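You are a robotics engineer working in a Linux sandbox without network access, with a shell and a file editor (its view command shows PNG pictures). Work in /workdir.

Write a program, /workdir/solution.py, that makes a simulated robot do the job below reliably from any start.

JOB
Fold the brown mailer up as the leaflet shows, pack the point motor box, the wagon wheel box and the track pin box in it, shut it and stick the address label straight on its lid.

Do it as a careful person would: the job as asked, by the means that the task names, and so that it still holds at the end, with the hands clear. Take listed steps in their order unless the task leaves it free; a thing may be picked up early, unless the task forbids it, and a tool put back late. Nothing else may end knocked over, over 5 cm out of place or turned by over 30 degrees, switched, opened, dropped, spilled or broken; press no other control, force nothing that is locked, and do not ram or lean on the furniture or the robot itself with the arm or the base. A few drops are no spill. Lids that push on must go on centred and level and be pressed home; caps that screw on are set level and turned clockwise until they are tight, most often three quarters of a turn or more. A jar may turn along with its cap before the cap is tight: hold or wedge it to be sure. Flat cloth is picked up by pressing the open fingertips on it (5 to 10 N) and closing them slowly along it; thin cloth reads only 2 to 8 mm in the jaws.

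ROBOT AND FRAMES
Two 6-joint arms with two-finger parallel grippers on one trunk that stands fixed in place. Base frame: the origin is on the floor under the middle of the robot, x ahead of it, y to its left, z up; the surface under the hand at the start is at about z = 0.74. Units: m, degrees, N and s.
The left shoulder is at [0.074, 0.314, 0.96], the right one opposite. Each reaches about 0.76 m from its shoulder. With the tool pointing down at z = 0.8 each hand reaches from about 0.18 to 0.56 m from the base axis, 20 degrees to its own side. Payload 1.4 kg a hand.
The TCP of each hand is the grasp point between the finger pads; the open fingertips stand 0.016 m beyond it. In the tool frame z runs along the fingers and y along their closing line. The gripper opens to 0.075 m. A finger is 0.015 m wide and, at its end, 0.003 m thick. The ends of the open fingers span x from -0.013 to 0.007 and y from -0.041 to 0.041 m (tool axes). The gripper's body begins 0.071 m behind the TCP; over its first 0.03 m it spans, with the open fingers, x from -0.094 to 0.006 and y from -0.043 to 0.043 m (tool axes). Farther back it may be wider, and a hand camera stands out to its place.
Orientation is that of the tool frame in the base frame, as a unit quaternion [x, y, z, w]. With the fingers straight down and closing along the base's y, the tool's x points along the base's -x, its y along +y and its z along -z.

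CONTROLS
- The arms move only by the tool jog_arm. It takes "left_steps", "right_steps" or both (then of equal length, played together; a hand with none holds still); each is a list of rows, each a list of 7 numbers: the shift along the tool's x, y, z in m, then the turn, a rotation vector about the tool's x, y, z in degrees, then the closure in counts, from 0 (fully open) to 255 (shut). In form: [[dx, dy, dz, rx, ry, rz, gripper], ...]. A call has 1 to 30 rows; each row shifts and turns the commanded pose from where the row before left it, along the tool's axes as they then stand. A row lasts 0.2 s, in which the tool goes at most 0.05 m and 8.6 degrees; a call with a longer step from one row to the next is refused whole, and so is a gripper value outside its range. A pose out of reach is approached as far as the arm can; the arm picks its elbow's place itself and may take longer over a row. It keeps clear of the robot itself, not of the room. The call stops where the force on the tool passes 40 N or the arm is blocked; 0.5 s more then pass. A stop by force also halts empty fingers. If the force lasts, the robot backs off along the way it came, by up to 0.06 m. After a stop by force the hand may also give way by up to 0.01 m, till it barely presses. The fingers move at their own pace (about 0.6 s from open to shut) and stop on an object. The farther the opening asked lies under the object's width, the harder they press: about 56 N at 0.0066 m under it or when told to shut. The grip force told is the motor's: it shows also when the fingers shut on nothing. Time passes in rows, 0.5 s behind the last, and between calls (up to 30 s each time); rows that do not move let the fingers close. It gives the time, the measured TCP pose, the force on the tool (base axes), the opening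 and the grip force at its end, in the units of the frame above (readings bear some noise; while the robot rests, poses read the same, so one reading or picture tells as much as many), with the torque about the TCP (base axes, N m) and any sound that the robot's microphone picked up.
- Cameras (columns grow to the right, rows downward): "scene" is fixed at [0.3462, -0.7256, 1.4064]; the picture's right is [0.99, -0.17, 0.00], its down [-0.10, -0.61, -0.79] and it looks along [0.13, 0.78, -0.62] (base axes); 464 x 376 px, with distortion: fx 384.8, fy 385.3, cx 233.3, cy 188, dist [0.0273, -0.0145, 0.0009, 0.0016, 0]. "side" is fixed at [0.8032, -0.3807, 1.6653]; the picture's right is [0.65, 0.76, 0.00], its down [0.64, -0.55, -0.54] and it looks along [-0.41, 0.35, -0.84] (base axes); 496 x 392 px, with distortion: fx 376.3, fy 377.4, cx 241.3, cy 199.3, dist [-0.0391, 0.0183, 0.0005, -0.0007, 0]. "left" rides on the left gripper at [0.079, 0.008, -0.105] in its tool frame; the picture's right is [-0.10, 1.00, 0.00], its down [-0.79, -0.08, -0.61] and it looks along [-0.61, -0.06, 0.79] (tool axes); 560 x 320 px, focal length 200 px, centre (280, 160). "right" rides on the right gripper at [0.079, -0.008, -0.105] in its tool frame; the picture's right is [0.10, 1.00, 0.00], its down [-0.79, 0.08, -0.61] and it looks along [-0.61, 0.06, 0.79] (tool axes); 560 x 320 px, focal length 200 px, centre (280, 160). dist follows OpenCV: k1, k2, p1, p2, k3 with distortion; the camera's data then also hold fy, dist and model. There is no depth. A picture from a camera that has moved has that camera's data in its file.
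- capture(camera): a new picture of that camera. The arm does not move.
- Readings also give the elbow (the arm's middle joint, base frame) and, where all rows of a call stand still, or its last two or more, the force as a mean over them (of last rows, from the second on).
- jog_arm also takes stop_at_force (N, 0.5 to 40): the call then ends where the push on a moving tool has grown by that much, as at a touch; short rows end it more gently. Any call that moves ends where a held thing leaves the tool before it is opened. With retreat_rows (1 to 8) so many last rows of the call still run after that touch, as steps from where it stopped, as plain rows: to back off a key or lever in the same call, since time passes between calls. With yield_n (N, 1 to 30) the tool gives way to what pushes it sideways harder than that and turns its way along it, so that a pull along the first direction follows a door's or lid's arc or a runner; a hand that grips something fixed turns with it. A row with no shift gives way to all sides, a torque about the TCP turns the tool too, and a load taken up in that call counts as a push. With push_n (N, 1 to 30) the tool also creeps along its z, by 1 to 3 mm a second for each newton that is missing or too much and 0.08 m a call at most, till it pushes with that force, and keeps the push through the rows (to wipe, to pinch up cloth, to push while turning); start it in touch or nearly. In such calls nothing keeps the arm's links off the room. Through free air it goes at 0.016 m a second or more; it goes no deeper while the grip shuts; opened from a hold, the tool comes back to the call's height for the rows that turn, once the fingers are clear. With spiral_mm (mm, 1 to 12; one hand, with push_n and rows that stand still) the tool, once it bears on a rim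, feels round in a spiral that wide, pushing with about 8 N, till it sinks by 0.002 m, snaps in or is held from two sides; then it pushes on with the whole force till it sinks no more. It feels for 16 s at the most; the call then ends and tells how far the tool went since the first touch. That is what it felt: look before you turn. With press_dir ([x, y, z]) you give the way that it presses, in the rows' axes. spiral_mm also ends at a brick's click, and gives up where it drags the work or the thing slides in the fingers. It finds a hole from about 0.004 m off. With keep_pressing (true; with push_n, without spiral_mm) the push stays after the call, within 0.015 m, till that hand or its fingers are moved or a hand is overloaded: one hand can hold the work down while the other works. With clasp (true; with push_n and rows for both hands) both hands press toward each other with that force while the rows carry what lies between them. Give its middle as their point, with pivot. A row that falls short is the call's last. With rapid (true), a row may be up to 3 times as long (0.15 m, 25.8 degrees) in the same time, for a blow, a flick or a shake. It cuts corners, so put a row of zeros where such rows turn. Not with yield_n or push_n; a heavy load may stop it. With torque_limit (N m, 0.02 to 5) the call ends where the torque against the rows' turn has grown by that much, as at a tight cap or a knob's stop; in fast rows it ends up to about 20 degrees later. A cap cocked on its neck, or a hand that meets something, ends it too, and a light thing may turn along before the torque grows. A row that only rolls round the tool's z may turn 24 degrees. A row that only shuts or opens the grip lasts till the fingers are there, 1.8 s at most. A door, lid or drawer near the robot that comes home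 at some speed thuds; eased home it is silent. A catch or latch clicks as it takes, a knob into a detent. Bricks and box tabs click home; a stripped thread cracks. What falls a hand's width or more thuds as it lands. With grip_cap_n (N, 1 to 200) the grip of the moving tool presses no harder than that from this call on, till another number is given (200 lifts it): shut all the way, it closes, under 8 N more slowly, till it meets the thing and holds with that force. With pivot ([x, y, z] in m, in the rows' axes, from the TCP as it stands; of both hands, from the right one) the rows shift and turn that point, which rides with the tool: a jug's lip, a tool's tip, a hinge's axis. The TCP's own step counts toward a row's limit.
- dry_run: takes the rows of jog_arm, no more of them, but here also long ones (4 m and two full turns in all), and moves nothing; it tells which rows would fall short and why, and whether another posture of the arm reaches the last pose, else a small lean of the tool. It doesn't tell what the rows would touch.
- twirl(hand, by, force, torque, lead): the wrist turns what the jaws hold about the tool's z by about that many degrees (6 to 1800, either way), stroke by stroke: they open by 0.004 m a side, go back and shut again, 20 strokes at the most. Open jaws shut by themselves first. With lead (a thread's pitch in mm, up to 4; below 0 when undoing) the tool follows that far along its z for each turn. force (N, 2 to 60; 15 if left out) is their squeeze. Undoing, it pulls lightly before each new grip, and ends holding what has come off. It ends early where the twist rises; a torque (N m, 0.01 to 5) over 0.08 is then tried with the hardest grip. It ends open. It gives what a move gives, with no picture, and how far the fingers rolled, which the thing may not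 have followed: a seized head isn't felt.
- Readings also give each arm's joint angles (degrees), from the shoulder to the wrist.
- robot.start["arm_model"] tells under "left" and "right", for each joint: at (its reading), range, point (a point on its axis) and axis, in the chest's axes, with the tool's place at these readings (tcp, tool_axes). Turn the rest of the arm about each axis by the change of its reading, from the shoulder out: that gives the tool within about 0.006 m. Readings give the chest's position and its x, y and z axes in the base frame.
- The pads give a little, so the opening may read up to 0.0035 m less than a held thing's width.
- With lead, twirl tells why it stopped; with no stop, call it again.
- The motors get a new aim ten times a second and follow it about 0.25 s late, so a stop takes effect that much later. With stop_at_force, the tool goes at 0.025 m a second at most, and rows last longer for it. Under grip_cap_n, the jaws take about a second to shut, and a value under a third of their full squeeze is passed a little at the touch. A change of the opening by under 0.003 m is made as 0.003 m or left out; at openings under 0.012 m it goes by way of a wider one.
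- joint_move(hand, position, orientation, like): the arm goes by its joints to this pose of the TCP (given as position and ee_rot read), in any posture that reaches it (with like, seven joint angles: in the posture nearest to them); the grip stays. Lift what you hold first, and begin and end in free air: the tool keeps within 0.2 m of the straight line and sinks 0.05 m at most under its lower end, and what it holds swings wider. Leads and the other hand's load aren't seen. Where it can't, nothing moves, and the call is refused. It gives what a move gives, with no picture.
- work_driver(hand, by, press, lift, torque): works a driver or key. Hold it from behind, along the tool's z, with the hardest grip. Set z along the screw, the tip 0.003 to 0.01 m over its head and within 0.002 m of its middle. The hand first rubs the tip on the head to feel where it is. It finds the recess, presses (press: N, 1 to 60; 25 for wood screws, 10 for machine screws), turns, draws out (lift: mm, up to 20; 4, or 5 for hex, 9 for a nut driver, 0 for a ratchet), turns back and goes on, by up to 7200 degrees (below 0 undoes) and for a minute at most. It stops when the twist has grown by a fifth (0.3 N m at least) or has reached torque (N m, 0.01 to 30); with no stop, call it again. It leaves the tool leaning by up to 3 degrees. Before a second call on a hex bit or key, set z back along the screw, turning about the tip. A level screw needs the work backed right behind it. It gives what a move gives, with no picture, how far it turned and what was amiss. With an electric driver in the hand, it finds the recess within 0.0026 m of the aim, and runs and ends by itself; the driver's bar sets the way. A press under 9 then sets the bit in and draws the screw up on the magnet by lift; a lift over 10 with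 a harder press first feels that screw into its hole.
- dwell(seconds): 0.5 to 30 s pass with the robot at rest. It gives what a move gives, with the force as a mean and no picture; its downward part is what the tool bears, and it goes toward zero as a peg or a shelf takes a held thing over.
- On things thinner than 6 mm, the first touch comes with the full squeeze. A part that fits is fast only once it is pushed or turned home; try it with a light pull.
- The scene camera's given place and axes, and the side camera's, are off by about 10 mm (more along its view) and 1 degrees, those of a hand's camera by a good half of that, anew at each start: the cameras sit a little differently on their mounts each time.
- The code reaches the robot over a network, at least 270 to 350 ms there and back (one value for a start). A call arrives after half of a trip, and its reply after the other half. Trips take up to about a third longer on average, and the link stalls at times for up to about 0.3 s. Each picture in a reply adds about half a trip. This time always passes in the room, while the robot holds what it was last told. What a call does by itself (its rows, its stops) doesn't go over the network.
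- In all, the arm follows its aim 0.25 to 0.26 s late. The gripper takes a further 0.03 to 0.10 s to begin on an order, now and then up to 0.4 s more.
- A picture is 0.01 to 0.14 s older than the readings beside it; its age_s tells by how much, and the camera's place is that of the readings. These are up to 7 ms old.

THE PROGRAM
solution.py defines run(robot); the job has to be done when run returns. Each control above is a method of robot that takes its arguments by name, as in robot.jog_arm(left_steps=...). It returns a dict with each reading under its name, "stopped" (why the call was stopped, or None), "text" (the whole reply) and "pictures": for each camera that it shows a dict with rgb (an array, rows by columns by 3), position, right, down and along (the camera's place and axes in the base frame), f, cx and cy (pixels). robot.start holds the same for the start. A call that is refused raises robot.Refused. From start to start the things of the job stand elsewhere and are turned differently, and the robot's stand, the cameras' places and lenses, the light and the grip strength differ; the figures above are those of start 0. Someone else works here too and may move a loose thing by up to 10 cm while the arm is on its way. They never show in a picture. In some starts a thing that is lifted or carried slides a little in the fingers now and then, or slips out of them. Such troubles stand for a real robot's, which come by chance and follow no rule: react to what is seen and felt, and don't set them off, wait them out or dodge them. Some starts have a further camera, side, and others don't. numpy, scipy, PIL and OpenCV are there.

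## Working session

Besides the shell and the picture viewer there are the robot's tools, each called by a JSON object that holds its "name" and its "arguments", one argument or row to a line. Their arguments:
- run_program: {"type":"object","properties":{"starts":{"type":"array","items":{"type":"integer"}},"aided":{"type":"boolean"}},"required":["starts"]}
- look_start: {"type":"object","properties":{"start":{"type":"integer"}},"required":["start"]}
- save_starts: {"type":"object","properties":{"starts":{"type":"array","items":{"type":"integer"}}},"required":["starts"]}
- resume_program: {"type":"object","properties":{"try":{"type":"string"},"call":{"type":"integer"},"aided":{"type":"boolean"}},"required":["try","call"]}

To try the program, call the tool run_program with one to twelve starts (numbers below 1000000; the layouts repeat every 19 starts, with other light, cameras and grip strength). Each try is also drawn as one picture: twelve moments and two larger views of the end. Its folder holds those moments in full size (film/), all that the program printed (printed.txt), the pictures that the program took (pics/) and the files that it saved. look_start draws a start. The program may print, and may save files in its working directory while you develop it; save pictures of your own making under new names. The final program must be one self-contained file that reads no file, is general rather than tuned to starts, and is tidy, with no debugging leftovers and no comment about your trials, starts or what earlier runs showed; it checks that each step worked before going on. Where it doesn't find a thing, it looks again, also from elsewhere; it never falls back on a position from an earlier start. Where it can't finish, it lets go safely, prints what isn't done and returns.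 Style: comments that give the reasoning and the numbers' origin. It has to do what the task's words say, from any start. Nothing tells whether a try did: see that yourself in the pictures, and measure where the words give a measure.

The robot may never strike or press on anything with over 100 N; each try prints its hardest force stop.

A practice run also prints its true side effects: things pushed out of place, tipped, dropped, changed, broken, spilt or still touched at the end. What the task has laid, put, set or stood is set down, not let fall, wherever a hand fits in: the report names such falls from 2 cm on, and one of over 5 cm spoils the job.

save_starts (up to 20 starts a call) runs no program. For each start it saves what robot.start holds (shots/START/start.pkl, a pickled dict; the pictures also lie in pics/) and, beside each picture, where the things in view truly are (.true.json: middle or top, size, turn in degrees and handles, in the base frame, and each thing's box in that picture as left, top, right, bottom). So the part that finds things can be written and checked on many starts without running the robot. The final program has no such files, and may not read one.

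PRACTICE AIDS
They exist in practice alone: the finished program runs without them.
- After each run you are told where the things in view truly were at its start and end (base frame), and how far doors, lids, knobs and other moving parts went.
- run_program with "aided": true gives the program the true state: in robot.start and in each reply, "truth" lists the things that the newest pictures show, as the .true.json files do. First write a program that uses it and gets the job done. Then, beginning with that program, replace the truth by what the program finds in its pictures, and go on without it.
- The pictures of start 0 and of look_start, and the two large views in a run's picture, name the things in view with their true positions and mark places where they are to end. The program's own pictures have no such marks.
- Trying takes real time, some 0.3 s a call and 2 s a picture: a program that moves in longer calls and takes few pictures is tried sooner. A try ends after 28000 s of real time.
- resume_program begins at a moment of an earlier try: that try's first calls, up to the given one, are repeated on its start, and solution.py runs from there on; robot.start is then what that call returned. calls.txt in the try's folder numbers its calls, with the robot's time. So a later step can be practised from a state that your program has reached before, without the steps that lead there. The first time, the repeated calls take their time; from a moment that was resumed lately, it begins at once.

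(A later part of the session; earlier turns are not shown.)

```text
truly, parts that move: brown mailer left front ear turns from 90 (shut) to 0 (open) degrees: -0 at the start, -55.3 to 160.2 on the way, 89.5 at the end; brown mailer left inner wall turns from 90 (shut) to 0 (open) degrees: 0 at the start, 0 to 100.1 on the way, 97.6 at the end; brown mailer left wall top turns from 90 (shut) to 0 (open) degrees: 0 at the start, 0 to 99 on the way, 81.8 at the end; brown mailer left outer wall turns from 90 (shut) to 0 (open) degrees: -0 at the start, -0.1 to 90.3 on the way, 89.7 at the end; brown mailer front wall turns from 90 (shut) to 0 (open) degrees: 0 at the start, 0 to 156.8 on the way, 90.1 at the end; brown mailer left back ear turns from 90 (shut) to 0 (open) degrees: 0 at the start, 0 to 164.5 on the way, 89.6 at the end; brown mailer right inner wall turns from 90 (shut) to 0 (open) degrees: 0 at the start, -0.4 to 110.1 on the way, 96.9 at the end; brown mailer right wall top turns from 90 (shut) to 0 (open) degrees: 0 at the start, -0.3 to 99.1 on the way, 82.5 at the end
moving the mailer: the left hand finds no free way to [273.  14. 850.]
packing the point motor box: the point motor box is nowhere to be seen
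packing the point motor box: the point motor box is nowhere to be seen
packing the point motor box: the point motor box is nowhere to be seen
packing the point motor box: the point motor box is nowhere to be seen
Given up (packing the point motor box). Not done: packing the boxes, shutting the lid, sticking the label on.

start 81: the program ran to its end; ended at 1423 s after 937 calls; force stops 1, the hardest at 40 N; side effects: none; picture: runs/096_start81/film.png
truly, at the start (base frame, m): brown mailer middle [0.361, -0.071, 0.741], turned -117.0 degrees; point motor box middle [0.461, 0.304, 0.754], turned 50.0 degrees; brown mailer inside top [0.365, -0.073, 0.743], turned -117.0 degrees; wagon wheel box middle [0.525, 0.252, 0.754], turned 50.0 degrees; track pin box middle [0.588, 0.199, 0.754], turned 50.0 degrees; address label middle [0.44, -0.477, 0.815], turned -58.0 degrees; brown mailer right back ear middle [0.39, -0.215, 0.741], turned to 0.0 degrees (shut 90.0, open 0.0); brown mailer right outer wall middle [0.302, -0.187, 0.741], turned to -0.0 degrees (shut 90.0, open 0.0); brown mailer right wall top middle [0.284, -0.222, 0.741], turned to 0.0 degrees (shut 90.0, open 0.0); brown mailer back wall middle [0.444, -0.113, 0.741], turned to -0.0 degrees (shut 90.0, open 0.0); brown mailer right inner wall middle [0.266, -0.257, 0.741], turned to 0.0 degrees (shut 90.0, open 0.0); brown mailer right front ear middle [0.227, -0.132, 0.741], turned to -0.0 degrees (shut 90.0, open 0.0); brown mailer right lid wing middle [0.475, -0.252, 0.741], turned to 0.0 degrees (shut 90.0, open 0.0); brown mailer front wall middle [0.279, -0.029, 0.741], turned to 0.0 degrees (shut 90.0, open 0.0); brown mailer lid middle [0.526, -0.155, 0.741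], turned to -0.0 degrees (shut 90.0, open 0.0); brown mailer left back ear middle [0.495, -0.01, 0.741], turned to 0.0 degrees (shut 90.0, open 0.0)
truly, at the end (base frame, m): address label middle [0.48, -0.043, 0.814], turned -92.0 degrees; order board middle [0.526, 0.253, 0.743], turned 50.0 degrees; label feeder middle [0.477, -0.454, 0.777], turned -58.0 degrees; brown mailer left wall top middle [0.481, 0.07, 0.814], turned to 92.9 degrees (shut 90.0, open 0.0); brown mailer left outer wall middle [0.481, 0.073, 0.778], turned to 89.6 degrees (shut 90.0, open 0.0); brown mailer left inner wall middle [0.481, 0.066, 0.778], turned to 86.7 degrees (shut 90.0, open 0.0); brown mailer left lid wing middle [0.483, 0.062, 0.785], turned to 89.0 degrees (shut 90.0, open 0.0); brown mailer front wall middle [0.423, -0.019, 0.778], turned to 89.4 degrees (shut 90.0, open 0.0); brown mailer tuck flap middle [0.426, -0.019, 0.777], turned to 88.2 degrees (shut 90.0, open 0.0); brown mailer lid middle [0.48, -0.02, 0.812], turned to 91.4 degrees (shut 90.0, open 0.0)
truly, parts that move: brown mailer right back ear turns from 90 (shut) to 0 (open) degrees: 0 at the start, 0 to 164.7 on the way, 89.5 at the end; brown mailer right outer wall turns from 90 (shut) to 0 (open) degrees: -0 at the start, -0.4 to 90.3 on the way, 89.6 at the end; brown mailer right wall top turns from 90 (shut) to 0 (open) degrees: 0 at the start, -0.4 to 99 on the way, 94 at the end; brown mailer back wall turns from 90 (shut) to 0 (open) degrees: -0 at the start, -0 to 92.4 on the way, 91 at the end; brown mailer right inner wall turns from 90 (shut) to 0 (open) degrees: 0 at the start, -0.5 to 110 on the way, 85.5 at the end; brown mailer right front ear turns from 90 (shut) to 0 (open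) degrees: -0 at the start, -72.3 to 160.3 on the way, 89.5 at the end; brown mailer right lid wing turns from 90 (shut) to 0 (open) degrees: 0 at the start, -2.5 to 92 on the way, 89.2 at the end; brown mailer front wall turns from 90 (shut) to 0 (open) degrees: 0 at the start, 0 to 161.8 on the way, 89.4 at the end
The mailer is folded, packed, shut and labelled.

start 82: the program ran to its end; ended at 1316 s after 936 calls; force stops 0; side effects: none; picture: runs/096_start82/film.png
truly, at the start (base frame, m): brown mailer middle [0.265, -0.067, 0.741], turned -111.0 degrees; point motor box middle [0.327, 0.282, 0.754], turned 124.0 degrees; brown mailer inside top [0.269, -0.068, 0.743], turned -111.0 degrees; wagon wheel box middle [0.395, 0.328, 0.754], turned 124.0 degrees; track pin box middle [0.463, 0.374, 0.754], turned 124.0 degrees; address label middle [0.375, -0.424, 0.815], turned -68.0 degrees; brown mailer left inner wall middle [0.339, 0.129, 0.741], turned to 0.0 degrees (shut 90.0, open 0.0); brown mailer left wall top middle [0.325, 0.092, 0.741], turned to 0.0 degrees (shut 90.0, open 0.0); brown mailer front wall middle [0.179, -0.034, 0.741], turned to 0.0 degrees (shut 90.0, open 0.0); brown mailer left outer wall middle [0.311, 0.055, 0.741], turned to -0.0 degrees (shut 90.0, open 0.0); brown mailer back wall middle [0.352, -0.1, 0.741], turned to -0.0 degrees (shut 90.0, open 0.0); brown mailer left front ear middle [0.22, 0.073, 0.741], turned to -0.0 degrees (shut 90.0, open 0.0); brown mailer left back ear middle [0.392, 0.008, 0.741], turned to 0.0 degrees (shut 90.0, open 0.0); brown mailer right outer wall middle [0.219, -0.189, 0.741], turned to -0.0 degrees (shut 90.0, open 0.0); brown mailer right front ear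 middle [0.139, -0.142, 0.741], turned to -0.0 degrees (shut 90.0, open 0.0); brown mailer right back ear middle [0.31, -0.207, 0.741], turned to 0.0 degrees (shut 90.0, open 0.0)
truly, at the end (base frame, m): address label middle [0.488, -0.035, 0.814], turned -98.0 degrees; label feeder middle [0.415, -0.407, 0.777], turned -68.0 degrees; order board middle [0.395, 0.327, 0.743], turned 124.0 degrees; brown mailer right wall top middle [0.474, -0.103, 0.814], turned to 94.7 degrees (shut 90.0, open 0.0); brown mailer right outer wall middle [0.473, -0.107, 0.778], turned to 89.7 degrees (shut 90.0, open 0.0); brown mailer right inner wall middle [0.474, -0.1, 0.778], turned to 84.7 degrees (shut 90.0, open 0.0); brown mailer right lid wing middle [0.477, -0.096, 0.785], turned to 89.2 degrees (shut 90.0, open 0.0); brown mailer left wall top middle [0.497, 0.075, 0.814], turned to 94.7 degrees (shut 90.0, open 0.0); brown mailer left outer wall middle [0.498, 0.079, 0.778], turned to 89.7 degrees (shut 90.0, open 0.0); brown mailer left inner wall middle [0.497, 0.072, 0.778], turned to 84.8 degrees (shut 90.0, open 0.0); brown mailer lid middle [0.486, -0.014, 0.812], turned to 91.5 degrees (shut 90.0, open 0.0); brown mailer front wall middle [0.429, -0.006, 0.778], turned to 89.4 degrees (shut 90.0, open 0.0); brown mailer tuck flap middle [0.432, -0.007, 0.777], turned to 88.1 degrees (shut 90.0, open 0.0)
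truly, parts that move: brown mailer left inner wall turns from 90 (shut) to 0 (open) degrees: 0 at the start, -0.3 to 103.9 on the way, 84.8 at the end; brown mailer left wall top turns from 90 (shut) to 0 (open) degrees: 0 at the start, -0.2 to 99.3 on the way, 94.7 at the end; brown mailer front wall turns from 90 (shut) to 0 (open) degrees: 0 at the start, 0 to 151.7 on the way, 89.4 at the end; brown mailer left outer wall turns from 90 (shut) to 0 (open) degrees: -0 at the start, -1.4 to 90.3 on the way, 89.7 at the end; brown mailer back wall turns from 90 (shut) to 0 (open) degrees: -0 at the start, -0 to 92.4 on the way, 90.9 at the end; brown mailer left front ear turns from 90 (shut) to 0 (open) degrees: -0 at the start, -39.7 to 160.2 on the way, 89.5 at the end; brown mailer left back ear turns from 90 (shut) to 0 (open) degrees: 0 at the start, 0 to 159.7 on the way, 89.5 at the end; brown mailer right outer wall turns from 90 (shut) to 0 (open) degrees: -0 at the start, -0.3 to 90.3 on the way, 89.7 at the end
The mailer is folded, packed, shut and labelled.

start 83: the program ran to its end; ended at 1282 s after 906 calls; force stops 0; side effects: none; picture: runs/096_start83/film.png
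truly, at the start (base frame, m): brown mailer middle [0.294, 0.077, 0.741], turned -78.0 degrees; point motor box middle [0.357, 0.486, 0.754], turned 73.0 degrees; brown mailer inside top [0.298, 0.078, 0.743], turned -78.0 degrees; wagon wheel box middle [0.435, 0.462, 0.754], turned 73.0 degrees; track pin box middle [0.513, 0.438, 0.754], turned 73.0 degrees; address label middle [0.438, -0.267, 0.815], turned -120.0 degrees; brown mailer front wall middle [0.203, 0.058, 0.741], turned to 0.0 degrees (shut 90.0, open 0.0); brown mailer right front ear middle [0.228, -0.055, 0.741], turned to -0.0 degrees (shut 90.0, open 0.0); brown mailer right outer wall middle [0.321, -0.05, 0.741], turned to -0.0 degrees (shut 90.0, open 0.0); brown mailer left inner wall middle [0.25, 0.282, 0.741], turned to 0.0 degrees (shut 90.0, open 0.0); brown mailer right wall top middle [0.329, -0.089, 0.741], turned to 0.0 degrees (shut 90.0, open 0.0); brown mailer back wall middle [0.385, 0.097, 0.741], turned to -0.0 degrees (shut 90.0, open 0.0); brown mailer right back ear middle [0.407, -0.016, 0.741], turned to 0.0 degrees (shut 90.0, open 0.0); brown mailer left wall top middle [0.258, 0.243, 0.741], turned to 0.0 degrees (shut 90.0, open 0.0); brown mailer right inner wall middle [0.337, -0.127, 0.741], turned to 0.0 degrees (shut 90.0, open 0.0); order board middle [0.433, 0.463, 0.743], turned 73.0 degrees
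truly, at the end (base frame, m): address label middle [0.476, -0.032, 0.814], turned -94.0 degrees; label feeder middle [0.476, -0.289, 0.777], turned -120.0 degrees; order board middle [0.434, 0.463, 0.743], turned 73.0 degrees; brown mailer right wall top middle [0.469, -0.098, 0.814], turned to 94.7 degrees (shut 90.0, open 0.0); brown mailer right outer wall middle [0.469, -0.102, 0.778], turned to 89.7 degrees (shut 90.0, open 0.0); brown mailer right inner wall middle [0.47, -0.095, 0.778], turned to 84.7 degrees (shut 90.0, open 0.0); brown mailer right lid wing middle [0.472, -0.091, 0.785], turned to 89.2 degrees (shut 90.0, open 0.0); brown mailer left wall top middle [0.488, 0.081, 0.814], turned to 93.1 degrees (shut 90.0, open 0.0); brown mailer left outer wall middle [0.488, 0.084, 0.778], turned to 89.7 degrees (shut 90.0, open 0.0); brown mailer left inner wall middle [0.487, 0.077, 0.778], turned to 86.7 degrees (shut 90.0, open 0.0); brown mailer lid middle [0.479, -0.009, 0.812], turned to 91.4 degrees (shut 90.0, open 0.0); brown mailer front wall middle [0.422, -0.003, 0.778], turned to 89.3 degrees (shut 90.0, open 0.0); brown mailer tuck flap middle [0.425, -0.003, 0.777], turned to 88.2 degrees (shut 90.0, open 0.0)
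truly, parts that move: brown mailer front wall turns from 90 (shut) to 0 (open) degrees: 0 at the start, 0 to 154.4 on the way, 89.3 at the end; brown mailer right front ear turns from 90 (shut) to 0 (open) degrees: -0 at the start, -47.6 to 162.5 on the way, 89.5 at the end; brown mailer right outer wall turns from 90 (shut) to 0 (open) degrees: -0 at the start, -0.2 to 90.3 on the way, 89.7 at the end; brown mailer left inner wall turns from 90 (shut) to 0 (open) degrees: 0 at the start, 0 to 110.3 on the way, 86.7 at the end; brown mailer right wall top turns from 90 (shut) to 0 (open) degrees: 0 at the start, -0.7 to 98.9 on the way, 94.7 at the end; brown mailer back wall turns from 90 (shut) to 0 (open) degrees: -0 at the start, -0 to 92.4 on the way, 91 at the end; brown mailer right back ear turns from 90 (shut) to 0 (open) degrees: 0 at the start, 0 to 164.7 on the way, 89.5 at the end; brown mailer left wall top turns from 90 (shut) to 0 (open) degrees: 0 at the start, 0 to 98.9 on the way, 93.1 at the end
The mailer is folded, packed, shut and labelled.

start 84: the program ran to its end; ended at 1393 s after 966 calls; force stops 4, the hardest at 51 N; side effects: none; picture: runs/096_start84/film.png
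truly, at the start (base frame, m): brown mailer middle [0.436, 0.028, 0.741], turned -93.0 degrees; point motor box middle [0.53, 0.509, 0.754], turned -21.0 degrees; brown mailer inside top [0.44, 0.028, 0.743], turned -93.0 degrees; wagon wheel box middle [0.501, 0.432, 0.754], turned -21.0 degrees; track pin box middle [0.471, 0.355, 0.754], turned -21.0 degrees; address label middle [0.488, -0.339, 0.815], turned -86.0 degrees; brown mailer left front ear middle [0.35, 0.148, 0.741], turned to -0.0 degrees (shut 90.0, open 0.0); brown mailer left inner wall middle [0.446, 0.237, 0.741], turned to 0.0 degrees (shut 90.0, open 0.0); brown mailer left wall top middle [0.444, 0.198, 0.741], turned to 0.0 degrees (shut 90.0, open 0.0); brown mailer left outer wall middle [0.442, 0.158, 0.741], turned to -0.0 degrees (shut 90.0, open 0.0); label feeder middle [0.531, -0.336, 0.777], turned -86.0 degrees; brown mailer right inner wall middle [0.426, -0.18, 0.741], turned to 0.0 degrees (shut 90.0, open 0.0); brown mailer front wall middle [0.343, 0.033, 0.741], turned to 0.0 degrees (shut 90.0, open 0.0); brown mailer left back ear middle [0.533, 0.139, 0.741], turned to 0.0 degrees (shut 90.0, open 0.0); brown mailer right wall top middle [0.428, -0.141, 0.741], turned to 0.0 degrees (shut 90.0, open 0.0); order board middle [0.501, 0.434, 0.743], turned -21.0 degrees
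truly, at the end (base frame, m): address label middle [0.498, -0.34, 0.815], turned -86.0 degrees; label feeder middle [0.534, -0.337, 0.777], turned -86.0 degrees; order board middle [0.507, 0.435, 0.743], turned -21.0 degrees; brown mailer right wall top middle [0.477, -0.109, 0.814], turned to 93.1 degrees (shut 90.0, open 0.0); brown mailer right outer wall middle [0.477, -0.113, 0.778], turned to 89.6 degrees (shut 90.0, open 0.0); brown mailer right inner wall middle [0.477, -0.105, 0.778], turned to 86.4 degrees (shut 90.0, open 0.0); brown mailer right lid wing middle [0.48, -0.102, 0.785], turned to 89.1 degrees (shut 90.0, open 0.0); brown mailer left wall top middle [0.498, 0.07, 0.814], turned to 92.9 degrees (shut 90.0, open 0.0); brown mailer left front ear middle [0.466, 0.074, 0.777], turned to 89.5 degrees (shut 90.0, open 0.0); brown mailer left outer wall middle [0.498, 0.073, 0.778], turned to 89.6 degrees (shut 90.0, open 0.0); brown mailer left inner wall middle [0.497, 0.066, 0.778], turned to 86.8 degrees (shut 90.0, open 0.0); brown mailer left lid wing middle [0.499, 0.062, 0.785], turned to 88.9 degrees (shut 90.0, open 0.0); brown mailer lid middle [0.488, -0.02, 0.812], turned to 91.4 degrees (shut 90.0, open 0.0); brown mailer front wall middle [0.431, -0.013, 0.778], turned to 89.3 degrees (shut 90.0, open 0.0); brown mailer tuck flap middle [0.434, -0.013, 0.777], turned to 88.3 degrees (shut 90.0, open 0.0)
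truly, parts that move: brown mailer left front ear turns from 90 (shut) to 0 (open) degrees: -0 at the start, -74.3 to 160.4 on the way, 89.5 at the end; brown mailer left inner wall turns from 90 (shut) to 0 (open) degrees: 0 at the start, -0.1 to 110.9 on the way, 86.8 at the end; brown mailer left wall top turns from 90 (shut) to 0 (open) degrees: 0 at the start, 0 to 98.1 on the way, 92.9 at the end; brown mailer left outer wall turns from 90 (shut) to 0 (open) degrees: -0 at the start, -0.1 to 90.3 on the way, 89.6 at the end; brown mailer right inner wall turns from 90 (shut) to 0 (open) degrees: 0 at the start, -0.7 to 110.7 on the way, 86.4 at the end; brown mailer front wall turns from 90 (shut) to 0 (open) degrees: 0 at the start, 0 to 162.1 on the way, 89.3 at the end; brown mailer left back ear turns from 90 (shut) to 0 (open) degrees: 0 at the start, 0 to 163.1 on the way, 89.5 at the end; brown mailer right wall top turns from 90 (shut) to 0 (open) degrees: 0 at the start, -0.6 to 98.8 on the way, 93.1 at the end
sticking the label on: the move was stopped: stopped in row 1 (right hand): the force on the tool passed its limit at 46 N (the readings are from after the stop); the commanded pose is now the measured one
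sticking the label on: the move was stopped: stopped in row 1 (right hand): the force on the tool passed its limit at 47 N (the readings are from after the stop); the commanded pose is now the measured one
sticking the label on: the move was stopped: stopped in row 7 (right hand): the force on the tool passed its limit at 40 N (the readings are from after the stop); the commanded pose is now the measured one
sticking the label on: the move was stopped: stopped in row 1 (right hand): the force on the tool passed its limit at 51 N (the readings are from after the stop); the commanded pose is now the measured one
Given up (sticking the label on). Not done: sticking the label on.

start 85: the program ran to its end; ended at 1548 s after 1117 calls; force stops 3, the hardest at 40 N; side effects: parcel label is still touched; picture: runs/096_start85/film.png
truly, at the start (base frame, m): brown mailer middle [0.331, -0.071, 0.741], turned -98.0 degrees; point motor box middle [0.609, 0.331, 0.754], turned -46.0 degrees; brown mailer inside top [0.335, -0.072, 0.743], turned -98.0 degrees; wagon wheel box middle [0.55, 0.273, 0.754], turned -46.0 degrees; track pin box middle [0.492, 0.216, 0.754], turned -46.0 degrees; address label middle [0.417, -0.453, 0.815], turned -86.0 degrees; brown mailer front wall middle [0.239, -0.059, 0.741], turned to 0.0 degrees (shut 90.0, open 0.0); brown mailer right front ear middle [0.225, -0.174, 0.741], turned to -0.0 degrees (shut 90.0, open 0.0); brown mailer left front ear middle [0.256, 0.055, 0.741], turned to -0.0 degrees (shut 90.0, open 0.0); brown mailer right outer wall middle [0.314, -0.2, 0.741], turned to -0.0 degrees (shut 90.0, open 0.0); brown mailer left outer wall middle [0.348, 0.057, 0.741], turned to -0.0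 degrees (shut 90.0, open 0.0); brown mailer back wall middle [0.424, -0.084, 0.741], turned to -0.0 degrees (shut 90.0, open 0.0); brown mailer right wall top middle [0.309, -0.24, 0.741], turned to 0.0 degrees (shut 90.0, open 0.0); brown mailer left wall top middle [0.354, 0.097, 0.741], turned to 0.0 degrees (shut 90.0, open 0.0); brown mailer right back ear middle [0.407, -0.198, 0.741], turned to 0.0 degrees (shut 90.0, open 0.0); brown mailer left back ear middle [0.437, 0.031, 0.741], turned to 0.0 degrees (shut 90.0, open 0.0)
truly, at the end (base frame, m): address label middle [0.179, -0.499, 0.922], turned -152.0 degrees; order board middle [0.553, 0.275, 0.743], turned -46.0 degrees; label feeder middle [0.462, -0.451, 0.777], turned -86.0 degrees; brown mailer left wall top middle [0.469, 0.083, 0.814], turned to 93.1 degrees (shut 90.0, open 0.0); brown mailer left outer wall middle [0.47, 0.086, 0.778], turned to 89.6 degrees (shut 90.0, open 0.0); brown mailer left inner wall middle [0.468, 0.08, 0.778], turned to 86.4 degrees (shut 90.0, open 0.0); brown mailer left lid wing middle [0.469, 0.075, 0.785], turned to 89.1 degrees (shut 90.0, open 0.0); brown mailer front wall middle [0.393, 0.009, 0.778], turned to 89.3 degrees (shut 90.0, open 0.0); brown mailer lid middle [0.449, -0.005, 0.812], turned to 91.3 degrees (shut 90.0, open 0.0)
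truly, parts that move: brown mailer front wall turns from 90 (shut) to 0 (open) degrees: 0 at the start, 0 to 153.4 on the way, 89.3 at the end; brown mailer right front ear turns from 90 (shut) to 0 (open) degrees: -0 at the start, -43.4 to 161 on the way, 89.5 at the end; brown mailer left front ear turns from 90 (shut) to 0 (open) degrees: -0 at the start, -43.4 to 160.9 on the way, 89.5 at the end; brown mailer right outer wall turns from 90 (shut) to 0 (open) degrees: -0 at the start, -0.1 to 90.3 on the way, 89.6 at the end; brown mailer left outer wall turns from 90 (shut) to 0 (open) degrees: -0 at the start, -0.1 to 90.3 on the way, 89.6 at the end; brown mailer back wall turns from 90 (shut) to 0 (open) degrees: -0 at the start, -0 to 92.4 on the way, 91 at the end; brown mailer right wall top turns from 90 (shut) to 0 (open) degrees: 0 at the start, -0.3 to 98.8 on the way, 93.2 at the end; brown mailer left wall top turns from 90 (shut) to 0 (open) degrees: 0 at the start, -0.1 to 99.3 on the way, 93.1 at the end
creasing the tuck flap: the left hand cannot reach [410. 103. 923.], by 15 mm
sticking the label on: the move was stopped: stopped in row 7 (right hand): the force on the tool passed its limit at 40 N (the readings are from after the stop); the commanded pose is now the measured one
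sticking the label on: the move was stopped: stopped in row 1 (right hand): the force on the tool passed its limit at 40 N (the readings are from after the stop); the commanded pose is now the measured one
sticking the label on: the move was stopped: stopped in row 1 (right hand): the force on the tool passed its limit at 40 N (the readings are from after the stop); the commanded pose is now the measured one
sticking the label on: the right hand cannot reach [ 484. -245.  852.]
Given up (sticking the label on). Not done: sticking the label on.

start 86: the program ran to its end; ended at 1245 s after 887 calls; force stops 0; side effects: none; picture: runs/096_start86/film.png
truly, at the start (base frame, m): brown mailer middle [0.404, -0.066, 0.741], turned -109.0 degrees; point motor box middle [0.59, 0.319, 0.754], turned 55.0 degrees; brown mailer inside top [0.408, -0.067, 0.743], turned -109.0 degrees; wagon wheel box middle [0.657, 0.271, 0.754], turned 55.0 degrees; track pin box middle [0.723, 0.224, 0.754], turned 55.0 degrees; address label middle [0.527, -0.417, 0.815], turned -69.0 degrees; brown mailer right front ear middle [0.28, -0.146, 0.741], turned to -0.0 degrees (shut 90.0, open 0.0); brown mailer right outer wall middle [0.362, -0.189, 0.741], turned to -0.0 degrees (shut 90.0, open 0.0); brown mailer front wall middle [0.316, -0.036, 0.741], turned to 0.0 degrees (shut 90.0, open 0.0); brown mailer right wall top middle [0.35, -0.227, 0.741], turned to 0.0 degrees (shut 90.0, open 0.0); brown mailer right inner wall middle [0.337, -0.264, 0.741], turned to 0.0 degrees (shut 90.0, open 0.0); brown mailer right back ear middle [0.454, -0.205, 0.741], turned to 0.0 degrees (shut 90.0, open 0.0); brown mailer back wall middle [0.492, -0.096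, 0.741], turned to -0.0 degrees (shut 90.0, open 0.0); brown mailer left front ear middle [0.355, 0.072, 0.741], turned to -0.0 degrees (shut 90.0, open 0.0); brown mailer left outer wall middle [0.446, 0.057, 0.741], turned to -0.0 degrees (shut 90.0, open 0.0); brown mailer right lid wing middle [0.543, -0.229, 0.741], turned to 0.0 degrees (shut 90.0, open 0.0)
truly, at the end (base frame, m): address label middle [0.474, -0.034, 0.814], turned -96.0 degrees; label feeder middle [0.567, -0.402, 0.777], turned -69.0 degrees; brown mailer right wall top middle [0.464, -0.103, 0.814], turned to 94.4 degrees (shut 90.0, open 0.0); brown mailer right outer wall middle [0.464, -0.106, 0.778], turned to 89.7 degrees (shut 90.0, open 0.0); brown mailer right inner wall middle [0.465, -0.099, 0.778], turned to 85.1 degrees (shut 90.0, open 0.0); brown mailer left wall top middle [0.481, 0.077, 0.814], turned to 92.8 degrees (shut 90.0, open 0.0); brown mailer left outer wall middle [0.481, 0.08, 0.778], turned to 89.6 degrees (shut 90.0, open 0.0); brown mailer left inner wall middle [0.48, 0.073, 0.778], turned to 86.9 degrees (shut 90.0, open 0.0); brown mailer left lid wing middle [0.482, 0.069, 0.785], turned to 88.9 degrees (shut 90.0, open 0.0); order board middle [0.656, 0.273, 0.743], turned 55.0 degrees; brown mailer lid middle [0.473, -0.013, 0.812], turned to 91.5 degrees (shut 90.0, open 0.0); brown mailer front wall middle [0.416, -0.008, 0.778], turned to 89.4 degrees (shut 90.0, open 0.0); brown mailer tuck flap middle [0.419, -0.008, 0.777], turned to 88.2 degrees (shut 90.0, open 0.0); brown mailer back wall middle [0.528, -0.018, 0.778], turned to 90.9 degrees (shut 90.0, open 0.0)
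truly, parts that move: brown mailer right front ear turns from 90 (shut) to 0 (open) degrees: -0 at the start, -72.5 to 160.6 on the way, 89.5 at the end; brown mailer right outer wall turns from 90 (shut) to 0 (open) degrees: -0 at the start, -0.1 to 90.3 on the way, 89.7 at the end; brown mailer front wall turns from 90 (shut) to 0 (open) degrees: 0 at the start, 0 to 161.9 on the way, 89.4 at the end; brown mailer right wall top turns from 90 (shut) to 0 (open) degrees: 0 at the start, -0.2 to 98.9 on the way, 94.4 at the end; brown mailer right inner wall turns from 90 (shut) to 0 (open) degrees: 0 at the start, -0.3 to 108.4 on the way, 85.1 at the end; brown mailer right back ear turns from 90 (shut) to 0 (open) degrees: 0 at the start, 0 to 164.4 on the way, 89.5 at the end; brown mailer back wall turns from 90 (shut) to 0 (open) degrees: -0 at the start, -0 to 92.4 on the way, 90.9 at the end; brown mailer left front ear turns from 90 (shut) to 0 (open) degrees: -0 at the start, -72.5 to 160.2 on the way, 89.5 at the end
The mailer is folded, packed, shut and labelled.
```

```bash
cd /workdir; ls runs/096_start77; ls runs/096_start77/pics | tail -8; tail -5 runs/096_start77/calls.txt | cut -c1-300; cat src/k_label.py src/i_pack.py
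```

```text
calls.txt
film
film.png
pics
printed.txt
solution.py
854_left.json
854_left.png
865_left.json
865_left.png
866_scene.json
866_scene.png
867_side.json
867_side.png
824 1253.5 s jog_arm
825 1257.5 s jog_arm
826 1257.8 s capture
827 1258.4 s capture
828 1259.4 s capture


# ---------------------------------------------------------------- the label

GRIP_X = -28.0      # where the fingertips take the label, from its middle: half-way along its free end
PLACE = level(0, -20, 0, TOP)       # where the leaflet has it: upright, a little right of the lid's middle


def label_key(frame, x, z, grip):
    """The right hand with its fingertips at (x, z) of a label's frame, diving steeply and skewed in the jaws' plane."""
    dive, skew, camera = grip
    return frame @ pose((x, 0, z), turn((0, dive, 0)) @ turn((0, 0, skew))) @ astride((0, 0, 0), (1, 0, 0), (0, camera, 0))


def on_feeder(job):
    """Whether the label is still seen on its feeder; one that hangs from the fingers is left out of the pictures."""
    label, arm = job.label, job.arms["right"]
    views = [job.rig.look(camera) for camera in ("right", *job.rig.fixed)]
    if arm.load:
        for view in views:
            cover(view, carry(arm.now() @ arm.load[1], arm.load[0].pieces[0]))
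    seen = label.find(views, label.frame) or not arm.load and label.find(views)
    # The bare feeder looks nearly as likely, so the label's own place must be white as well.
    face, place = marks(block((-2, 14, 30), (-20, 0, 20), [0]), UP, 1), np.r_[label.frame[:2, 3], yaw_of(label.frame), label.top]
    B_LOG("    feeder", 0, seen, label.quality * 100, label.agreement(views, label.images(views), place[None], face))
    return seen and label.agreement(views, label.images(views), place[None], face)[0][0] > 0


def peel_label(job):
    """Pinch the label's free end and draw it up and off; returns the grip."""
    rig, label, arm = job.rig, job.label, job.arms["right"]
    job.spot(label, "right", fixed=True)

    def room(grip):
        return min(job.rating("right", [(label_key(frame, x, z, grip), job.mailer) for x, z in way], opening,
                              ("fingers label", *FINGERS_ON_CARD), 6, 8)
                   for frame, way, opening in ((label.frame, ((-60, 5), (GRIP_X, 3), (-70, 95)), 20),
                                               (job.frame @ PLACE, ((-15, 60), (GRIP_X, 6), (-70, 20)), 6)))

    grips = [(dive, skew, camera) for skew in (0, 12, -12, 24, -24) for dive in (45, 52, 38) for camera in (-1, 1)]
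    grip = max(grips, key=lambda grip: room(grip) - abs(grip[1]) / 8)
    B_LOG("    grip", round(room(grip)) - 9 * (grip != (45, 0, -1)), grip)

    def key(x, z, y=0):
        return label_key(label.frame @ pose((0, y, 0)), x, z, grip)

    # One camera judges height poorly, so the fingertips first feel the feeder's top beside the label.
    job.approach("right", lambda: key(8, 25, 45), 0, thing=label)
    rig.touch("right", key(8, 1.5, 45), force=4)
    rig.go("right", key(8, 20, 45), key(-60, 25), (key(-58, 0), 32), slack=12)
    rig.settle("right")
    job.spot(label, "right")
    if np.linalg.norm(gap(arm.now(), key(-58, 0))) > 15:
        raise Trouble("the feeder has been moved")
    # The jaws meet above the label's plane: the free end bends up easily, but the rest does not give downward.
    rig.go("right", key(-50, 0), key(GRIP_X, 3), speed=40)
    rig.settle("right")
    rig.grasp("right", 0)
    rig.go("right", key(GRIP_X - 4, 14), key(-46, 36), key(-72, 95), speed=40, slack=20)
    # It hangs from the fingers with its glue bare, and must touch nothing on its way.
    arm.load = Solid([block((GRIP_X - 10, 25), (-34, 34), (-75, 5))]), inverse(label_key(np.eye(4), GRIP_X, 0, grip))
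    if on_feeder(job):
        raise Trouble("the fingers have missed it")
    return grip


def lay_label(job, grip):
    """The hanging far end touches first; the rest is laid down after it, and held while the fingers slide off the glue."""
    rig = job.rig

    def key(x, z):
        return label_key(job.frame @ PLACE, GRIP_X + x, z, grip)

    # The label hangs some 65 degrees steep from fingers that dive at 45; each degree more brings its end 1 mm nearer.
    lead = grip[0] - 34
    job.approach("right", lambda: key(0, 90), 0)
    job.arms["right"].load = None
    job.busy.add("right")
    rig.go("right", key(lead, 62), speed=40)
    rig.settle("right")
    rig.go("right", *(key(lead * share, z) for share, z in ((1, 42), (0.65, 30), (0.25, 16), (0, 6))), speed=40)
    job.hold("left", [(x, PLACE[1, 3]) for x in (22, 30)], 8, [key(0, 6), key(-21, 5)], z=TOP)
    rig.grasp("right", 6, may_stop=True)
    rig.go("right", key(-9, 5), key(-21, 5), speed=20)
    rig.go("right", key(-43, 20), speed=40)
    job.busy.clear()
    job.lift("left")


def label_on_lid(job):
    """The label's frame if it is seen on the lid, where it is all that is not brown."""
    stuck = Thing("label", [lambda view: -brown(view)], slab_marks(80, 60, 0, (1, 3, 6)), job.label.solid.pieces, TOP, None, [0])
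    views = [job.rig.look(camera) for camera in ("right", *job.rig.fixed)]
    return stuck.frame if stuck.find(views, job.frame @ PLACE) else None


def smooth_label(job):
    """Press it on from the end that sticks to the end that is free; the fingers do not slide, which would ruck it."""
    def key(x, z, pitch):
        return job.frame @ PLACE @ fork((x, 0, z), 0, pitch, 0, CORNER)

    pitch = job.feasible("right", [(p, [(key(x, 12, p), job.mailer) for x in (30, -30)]) for p in (10, 20, 30, 40)], 36)
    job.approach("right", lambda: key(30, 30, pitch), 36)
    job.rig.go("right", key(30, 6, pitch))
    job.rig.touch("right", key(30, 0, pitch), CORNER, 8)
    for before, x in ((30, 15), (15, 0), (0, -15), (-15, -30)):
        pressed = job.arms["right"].pressing(key(x, 0, pitch), -8 * UP)
        job.rig.go("right", key(before, 16, pitch), key(x, 16, pitch), key(x, 1, pitch), pressed, pressed, speed=50)
    job.lift("right")


def stick_label(job):
    peeled = []

    def act():
        if not peeled or on_feeder(job):
            peeled.append(peel_label(job))
            lay_label(job, peeled[-1])
        smooth_label(job)

    def check():
        job.park("left")
        job.approach("right", lambda: job.frame @ PLACE @ tool((-10, 0, 60), (20, 0)), OPEN)
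        place = label_on_lid(job)
        B_LOG("    label", 0, place is not None and gap(job.frame @ PLACE, place))
        return place is not None

    job.insist("sticking the label on", act, check)
    job.park()
    B_MARK(job, "stuck")


# ---------------------------------------------------------------- packing

CORNER = np.array([8.0, 0.0, 16.0])     # the fingertip's lowest corner when the hand is pitched forward


def box_grips(job, box, base):
    """Ways to carry a box, the plainest first: (pick pose on the box's top, pose in the mailer, width between the jaws).

    The fingers end 2.5 mm above the box's underside, so that it can be set on a wider one.
    """
    length, width, height = box.size
    sides = [(a, length, width) for a in (0, 180)] + [(a, width, length) for a in (90, 270) if length < OPEN - 12]

    @cache
    def laid(pitch, along, across):
        grips = [(fork((off, 0, 2.5), 0, pitch, 0, CORNER), level(min(48.5 - along / 2, 18), 0, facing, base))
                 for facing in (0, -12) for off in (0, 10, 20, -10) if abs(off) < along / 2 - 9]
        return max(((job.rating("left", [(job.frame @ raised(place @ grip, up), job.mailer) for up in (0, 90 - base)], across + 12,
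                                tuple("fingers " + n for n in ("floor", *(b.name for b in job.boxes))), 6), grip, place)
                    for grip, place in grips), key=lambda r: r[0])

    # Jaws that close askew turn the light box straight; that serves where the arm is at full stretch.
    for skew, (yaw, along, across), pitch in product((0, 14, -14, 26, -26), sides, (34, 40, 28, 46, 20)):
        room, grip, place = laid(pitch, along, across)
        if not skew or across < 55:
            yield room, level(0, 0, yaw + skew, -height) @ grip, place, grip, across, min(across + 22 + abs(skew) // 3, OPEN)


def take_box(job, box, base):
    """Pick a box up; returns its place in the mailer and the hand's pose on its underside."""
    rig, arm = job.rig, job.arms["left"]
    for _ in range(5):
        before, rated = box.frame, []
        for room, key, *rest in box_grips(job, box, base):
            if not rated or room > max(r[0] for r in rated):
                keys = [(raised(box.frame @ key, up), job.mailer) for up in (0, 55)]
                rated.append((min(room, job.rating("left", keys, rest[-1], ("fingers board", "fingers " + box.name), 6)), key, *rest))
                if rated[-1][0] >= 6:
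                    break
        room, key, place, grip, across, opening = max(rated, key=lambda r: r[0])
        B_LOG("    grip", round(room), box.name, yaw_of(key) - 180, key[2, 2], across)
        job.travel("left", raised(box.frame @ key, 55), opening)
        job.spot(box, "left")
        if np.linalg.norm(gap(before, box.frame)) < 18:
            break
    rig.go("left", raised(box.frame @ key, 20), slack=12)
    rig.settle("left")
    job.spot(box, "left")
    if np.linalg.norm(gap(arm.now(), raised(box.frame @ key, 20))) > 18:
        raise Trouble("it does not stay where it was seen")
    rig.go("left", raised(box.frame @ key, 7), speed=50, slack=12)
    rig.settle("left")
    under = raised(box.frame @ key, -2.5)       # the open fingertips feel what the box lies on
    rig.touch("left", under, CORNER, 5)
    rig.go("left", box.frame @ key, speed=25, slack=12)
    rig.pinch("left", across - 5, across + 3, grip_cap_n=15)     # the full squeeze would crush such thin card
    return place, grip, across


def put_box(job, box, place, grip, across):
    rig, arm, height = job.rig, job.arms["left"], box.size[2]
    turned = level(0, 0, 0 if across == box.size[1] else 90, height)
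    arm.load, box.frame = (box.solid, inverse(grip) @ turned), None
    rig.go("left", raised(arm.true(arm.aim_q), 45), slack=20)
    job.approach("left", lambda: raised(job.frame @ place @ grip, 95 - place[2, 3]), 0)
    if arm.opening < across - 5:
        raise Trouble("it has slipped out of the fingers")
    # It may have slid in the fingers; the hand's camera shows by how much.
    held = arm.now() @ arm.load[1]
    if box.find([rig.look("left")], held, rise=2):
        B_LOG("    slid", 0, gap(held, box.frame)[[0, 1, 2, 5]], box.quality)
        grip = grip @ inverse(arm.now()) @ pose(np.clip(held[:3, 3] - box.frame[:3, 3], -15, 15)) @ arm.now()
    box.frame = None
    for up, speed in ((86 - place[2, 3], 120), (12, 120), (-1, 30)):
        rig.go("left", raised(job.frame @ place @ grip, up), speed=speed)
        if up > 0:
            rig.settle("left")
    arm.load, box.frame = None, job.frame @ place @ turned
    rig.grasp("left", min(across + 12, OPEN), grip_cap_n=200)
    rig.go("left", raised(job.frame @ place @ grip, 90 - place[2, 3]))


def pack_box(job, box, base):
    arm = job.arms["left"]

    def inside():
        return (abs(carry(inverse(job.frame), box.frame[:3, 3]) - (0, 0, 40)) < (40, 70, 45)).all()

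    def act():
        if box.frame is None:
            job.spot(box, "left")
        place, grip, across = take_box(job, box, base)
        taken = arm.true(arm.aim_q)
        try:
            put_box(job, box, place, grip, across)
        except Trouble:
            if arm.load and arm.opening > across - 5:       # still in the fingers: it is set back, not dropped
                job.travel("left", raised(taken, 45))
                job.rig.go("left", taken, speed=50, slack=20)
            raise

    def check():
        if box.frame is None or inside():
            job.approach("left", lambda: job.frame @ tool((-20, 45, 150), (10, -10), -75), OPEN)
            job.spot(box, "left")
        return inside()

    job.insist(f"packing the {box.name}", act, check)
    job.boxes.remove(box)


def pack(job):
    """The hand is too wide to lay the boxes side by side; stacked, the largest lowest, they stay 20 mm under the lid."""
    job.park("right")
    shift_mailer(job, lambda: closing_station(job), move_tray)
    base = CARD
    for box in job.boxes[:]:
        pack_box(job, box, base)
        base += box.size[2]
        B_MARK(job, box.name.split()[1])
```

View /workdir/runs/096_start80/film.png

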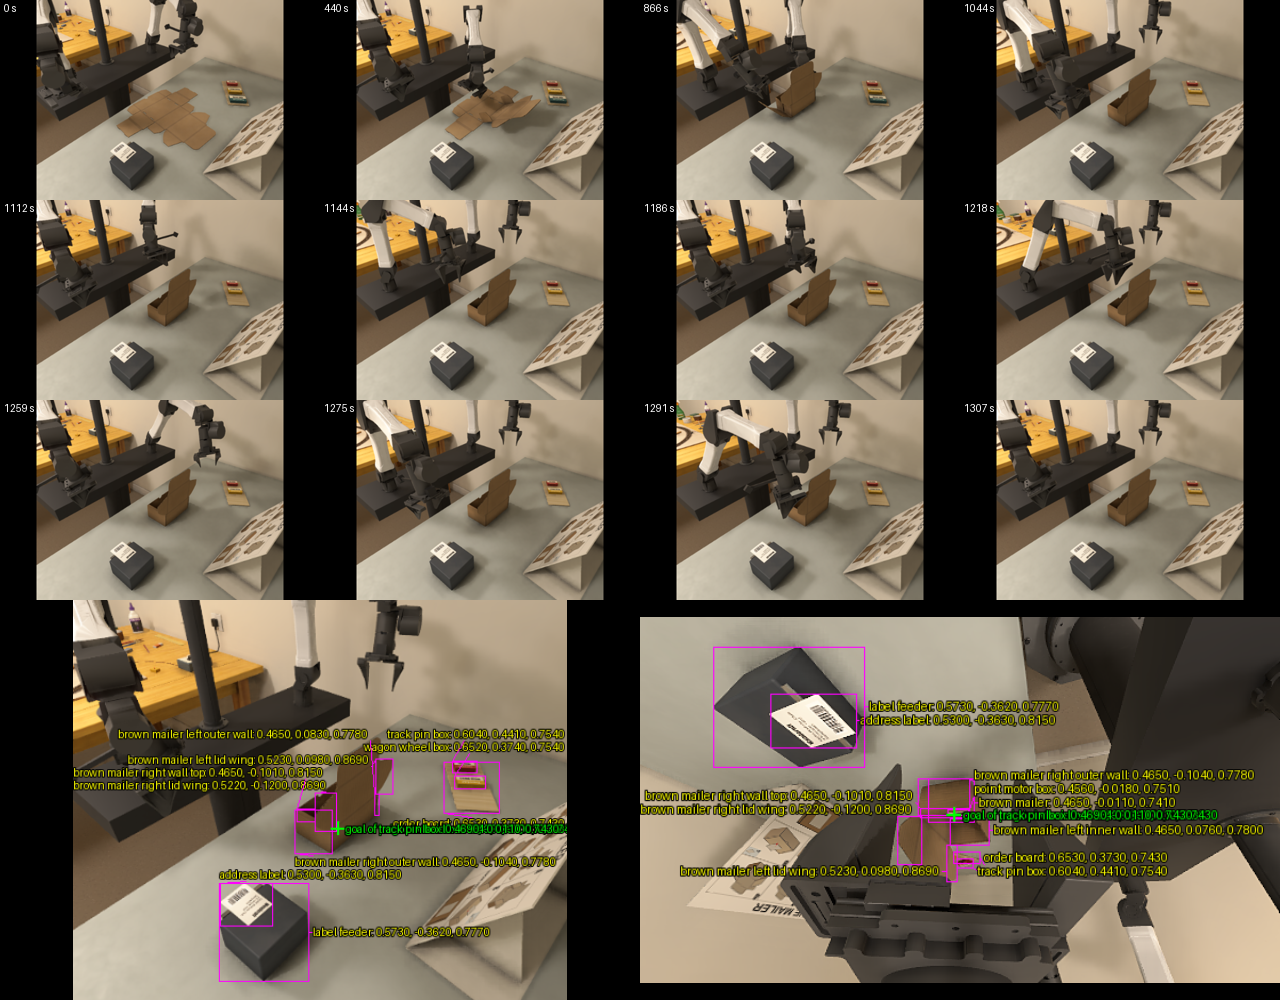

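```bash
cd /workdir && cat pv.py; for s in 84 85; do ls runs/096_start$s/pics | grep png | sort -n | tail -62 | sed 's/.png//' | tr '\n' ' '; echo; done; ls runs/096_start80/pics | grep png | sort -n | tail -150 | head -70| sed 's/.png//' | tr '\n' ' '
```

```text
"""pv RUN_DIR:n1c,n2c+... [cols] [zoom]: first picture of that camera at or after each call"""
import sys
from h import *
View.__setstate__=lambda v,d:v.__dict__.update(d)
ims=[]
for spec in sys.argv[1].split('+'):
    d,ns=spec.split(':'); vs=[r[2] for r in records('runs/'+d.replace('_','_start')) if r[0]=='view']
    for n in ns.split(','):
        cam={'s':'scene','d':'side','l':'left','r':'right'}[n[-1]]; v=next((v for v in vs if v.n>=int(n[:-1]) and v.name==cam),None) or next((v for v in vs if v.n>=int(n[:-1])),vs[-1])
        if v.rgb.ndim<3: v.rgb=cv2.imdecode(v.rgb,1)
        im=bright(v,float(sys.argv[3]) if len(sys.argv)>3 else 1); im=im[::-1,::-1].copy() if v.hand else im; cv2.putText(im,f'{d} {v.n}',(5,15),0,.5,(0,0,255),1); ims.append(im)
sheet(ims,int(sys.argv[2]) if len(sys.argv)>2 else 3)
815_scene 816_side 817_right 820_right 821_scene 830_left 839_left 840_scene 842_right 847_left 851_left 852_scene 853_side 855_left 856_scene 857_side 859_left 860_scene 861_side 862_right 864_left 865_scene 866_side 867_right 874_left 886_left 887_scene 888_side 889_right 890_scene 891_side 894_right 903_right 911_right 916_right 917_scene 918_side 919_scene 920_side 922_right 933_right 943_right 948_right 949_scene 950_side 951_scene 952_side 954_right 955_scene 956_side 966_right 971_right 972_scene 973_side 974_scene 975_side 977_right 987_right 995_right 1000_right 1001_scene 1002_side 
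1025_scene 1026_side 1028_right 1038_right 1047_right 1051_right 1052_scene 1053_side 1054_scene 1055_side 1057_right 1065_right 1074_right 1079_right 1080_scene 1081_side 1082_scene 1083_side 1085_right 1086_scene 1087_side 1089_right 1090_scene 1091_side 1093_right 1094_scene 1095_side 1097_right 1098_scene 1099_side 1101_right 1102_scene 1103_side 1105_right 1106_scene 1107_side 1110_left 1111_scene 1112_side 1114_left 1115_scene 1116_side 1118_left 1119_scene 1120_side 1122_left 1123_scene 1124_side 1126_left 1127_scene 1128_side 1130_left 1131_scene 1132_side 1135_right 1137_right 1138_scene 1139_side 1144_right 1148_right 1149_scene 1150_side 
716_left 717_scene 718_side 720_left 721_scene 722_side 724_left 725_scene 726_side 728_left 729_scene 730_side 733_right 734_scene 735_side 737_right 738_scene 739_side 741_right 742_scene 743_side 745_right 746_scene 747_side 749_right 750_scene 751_side 753_right 754_scene 755_side 760_left 763_left 764_scene 765_side 767_left 768_scene 769_side 771_left 772_scene 773_side 775_left 776_scene 777_side 779_left 780_scene 781_side 783_left 784_scene 785_side 787_left 788_scene 789_side 792_right 793_scene 794_side 796_right 797_scene 798_side 800_right 801_scene 802_side 804_right 805_scene 806_side 808_right 809_scene 810_side 812_right 813_scene 814_side 
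```

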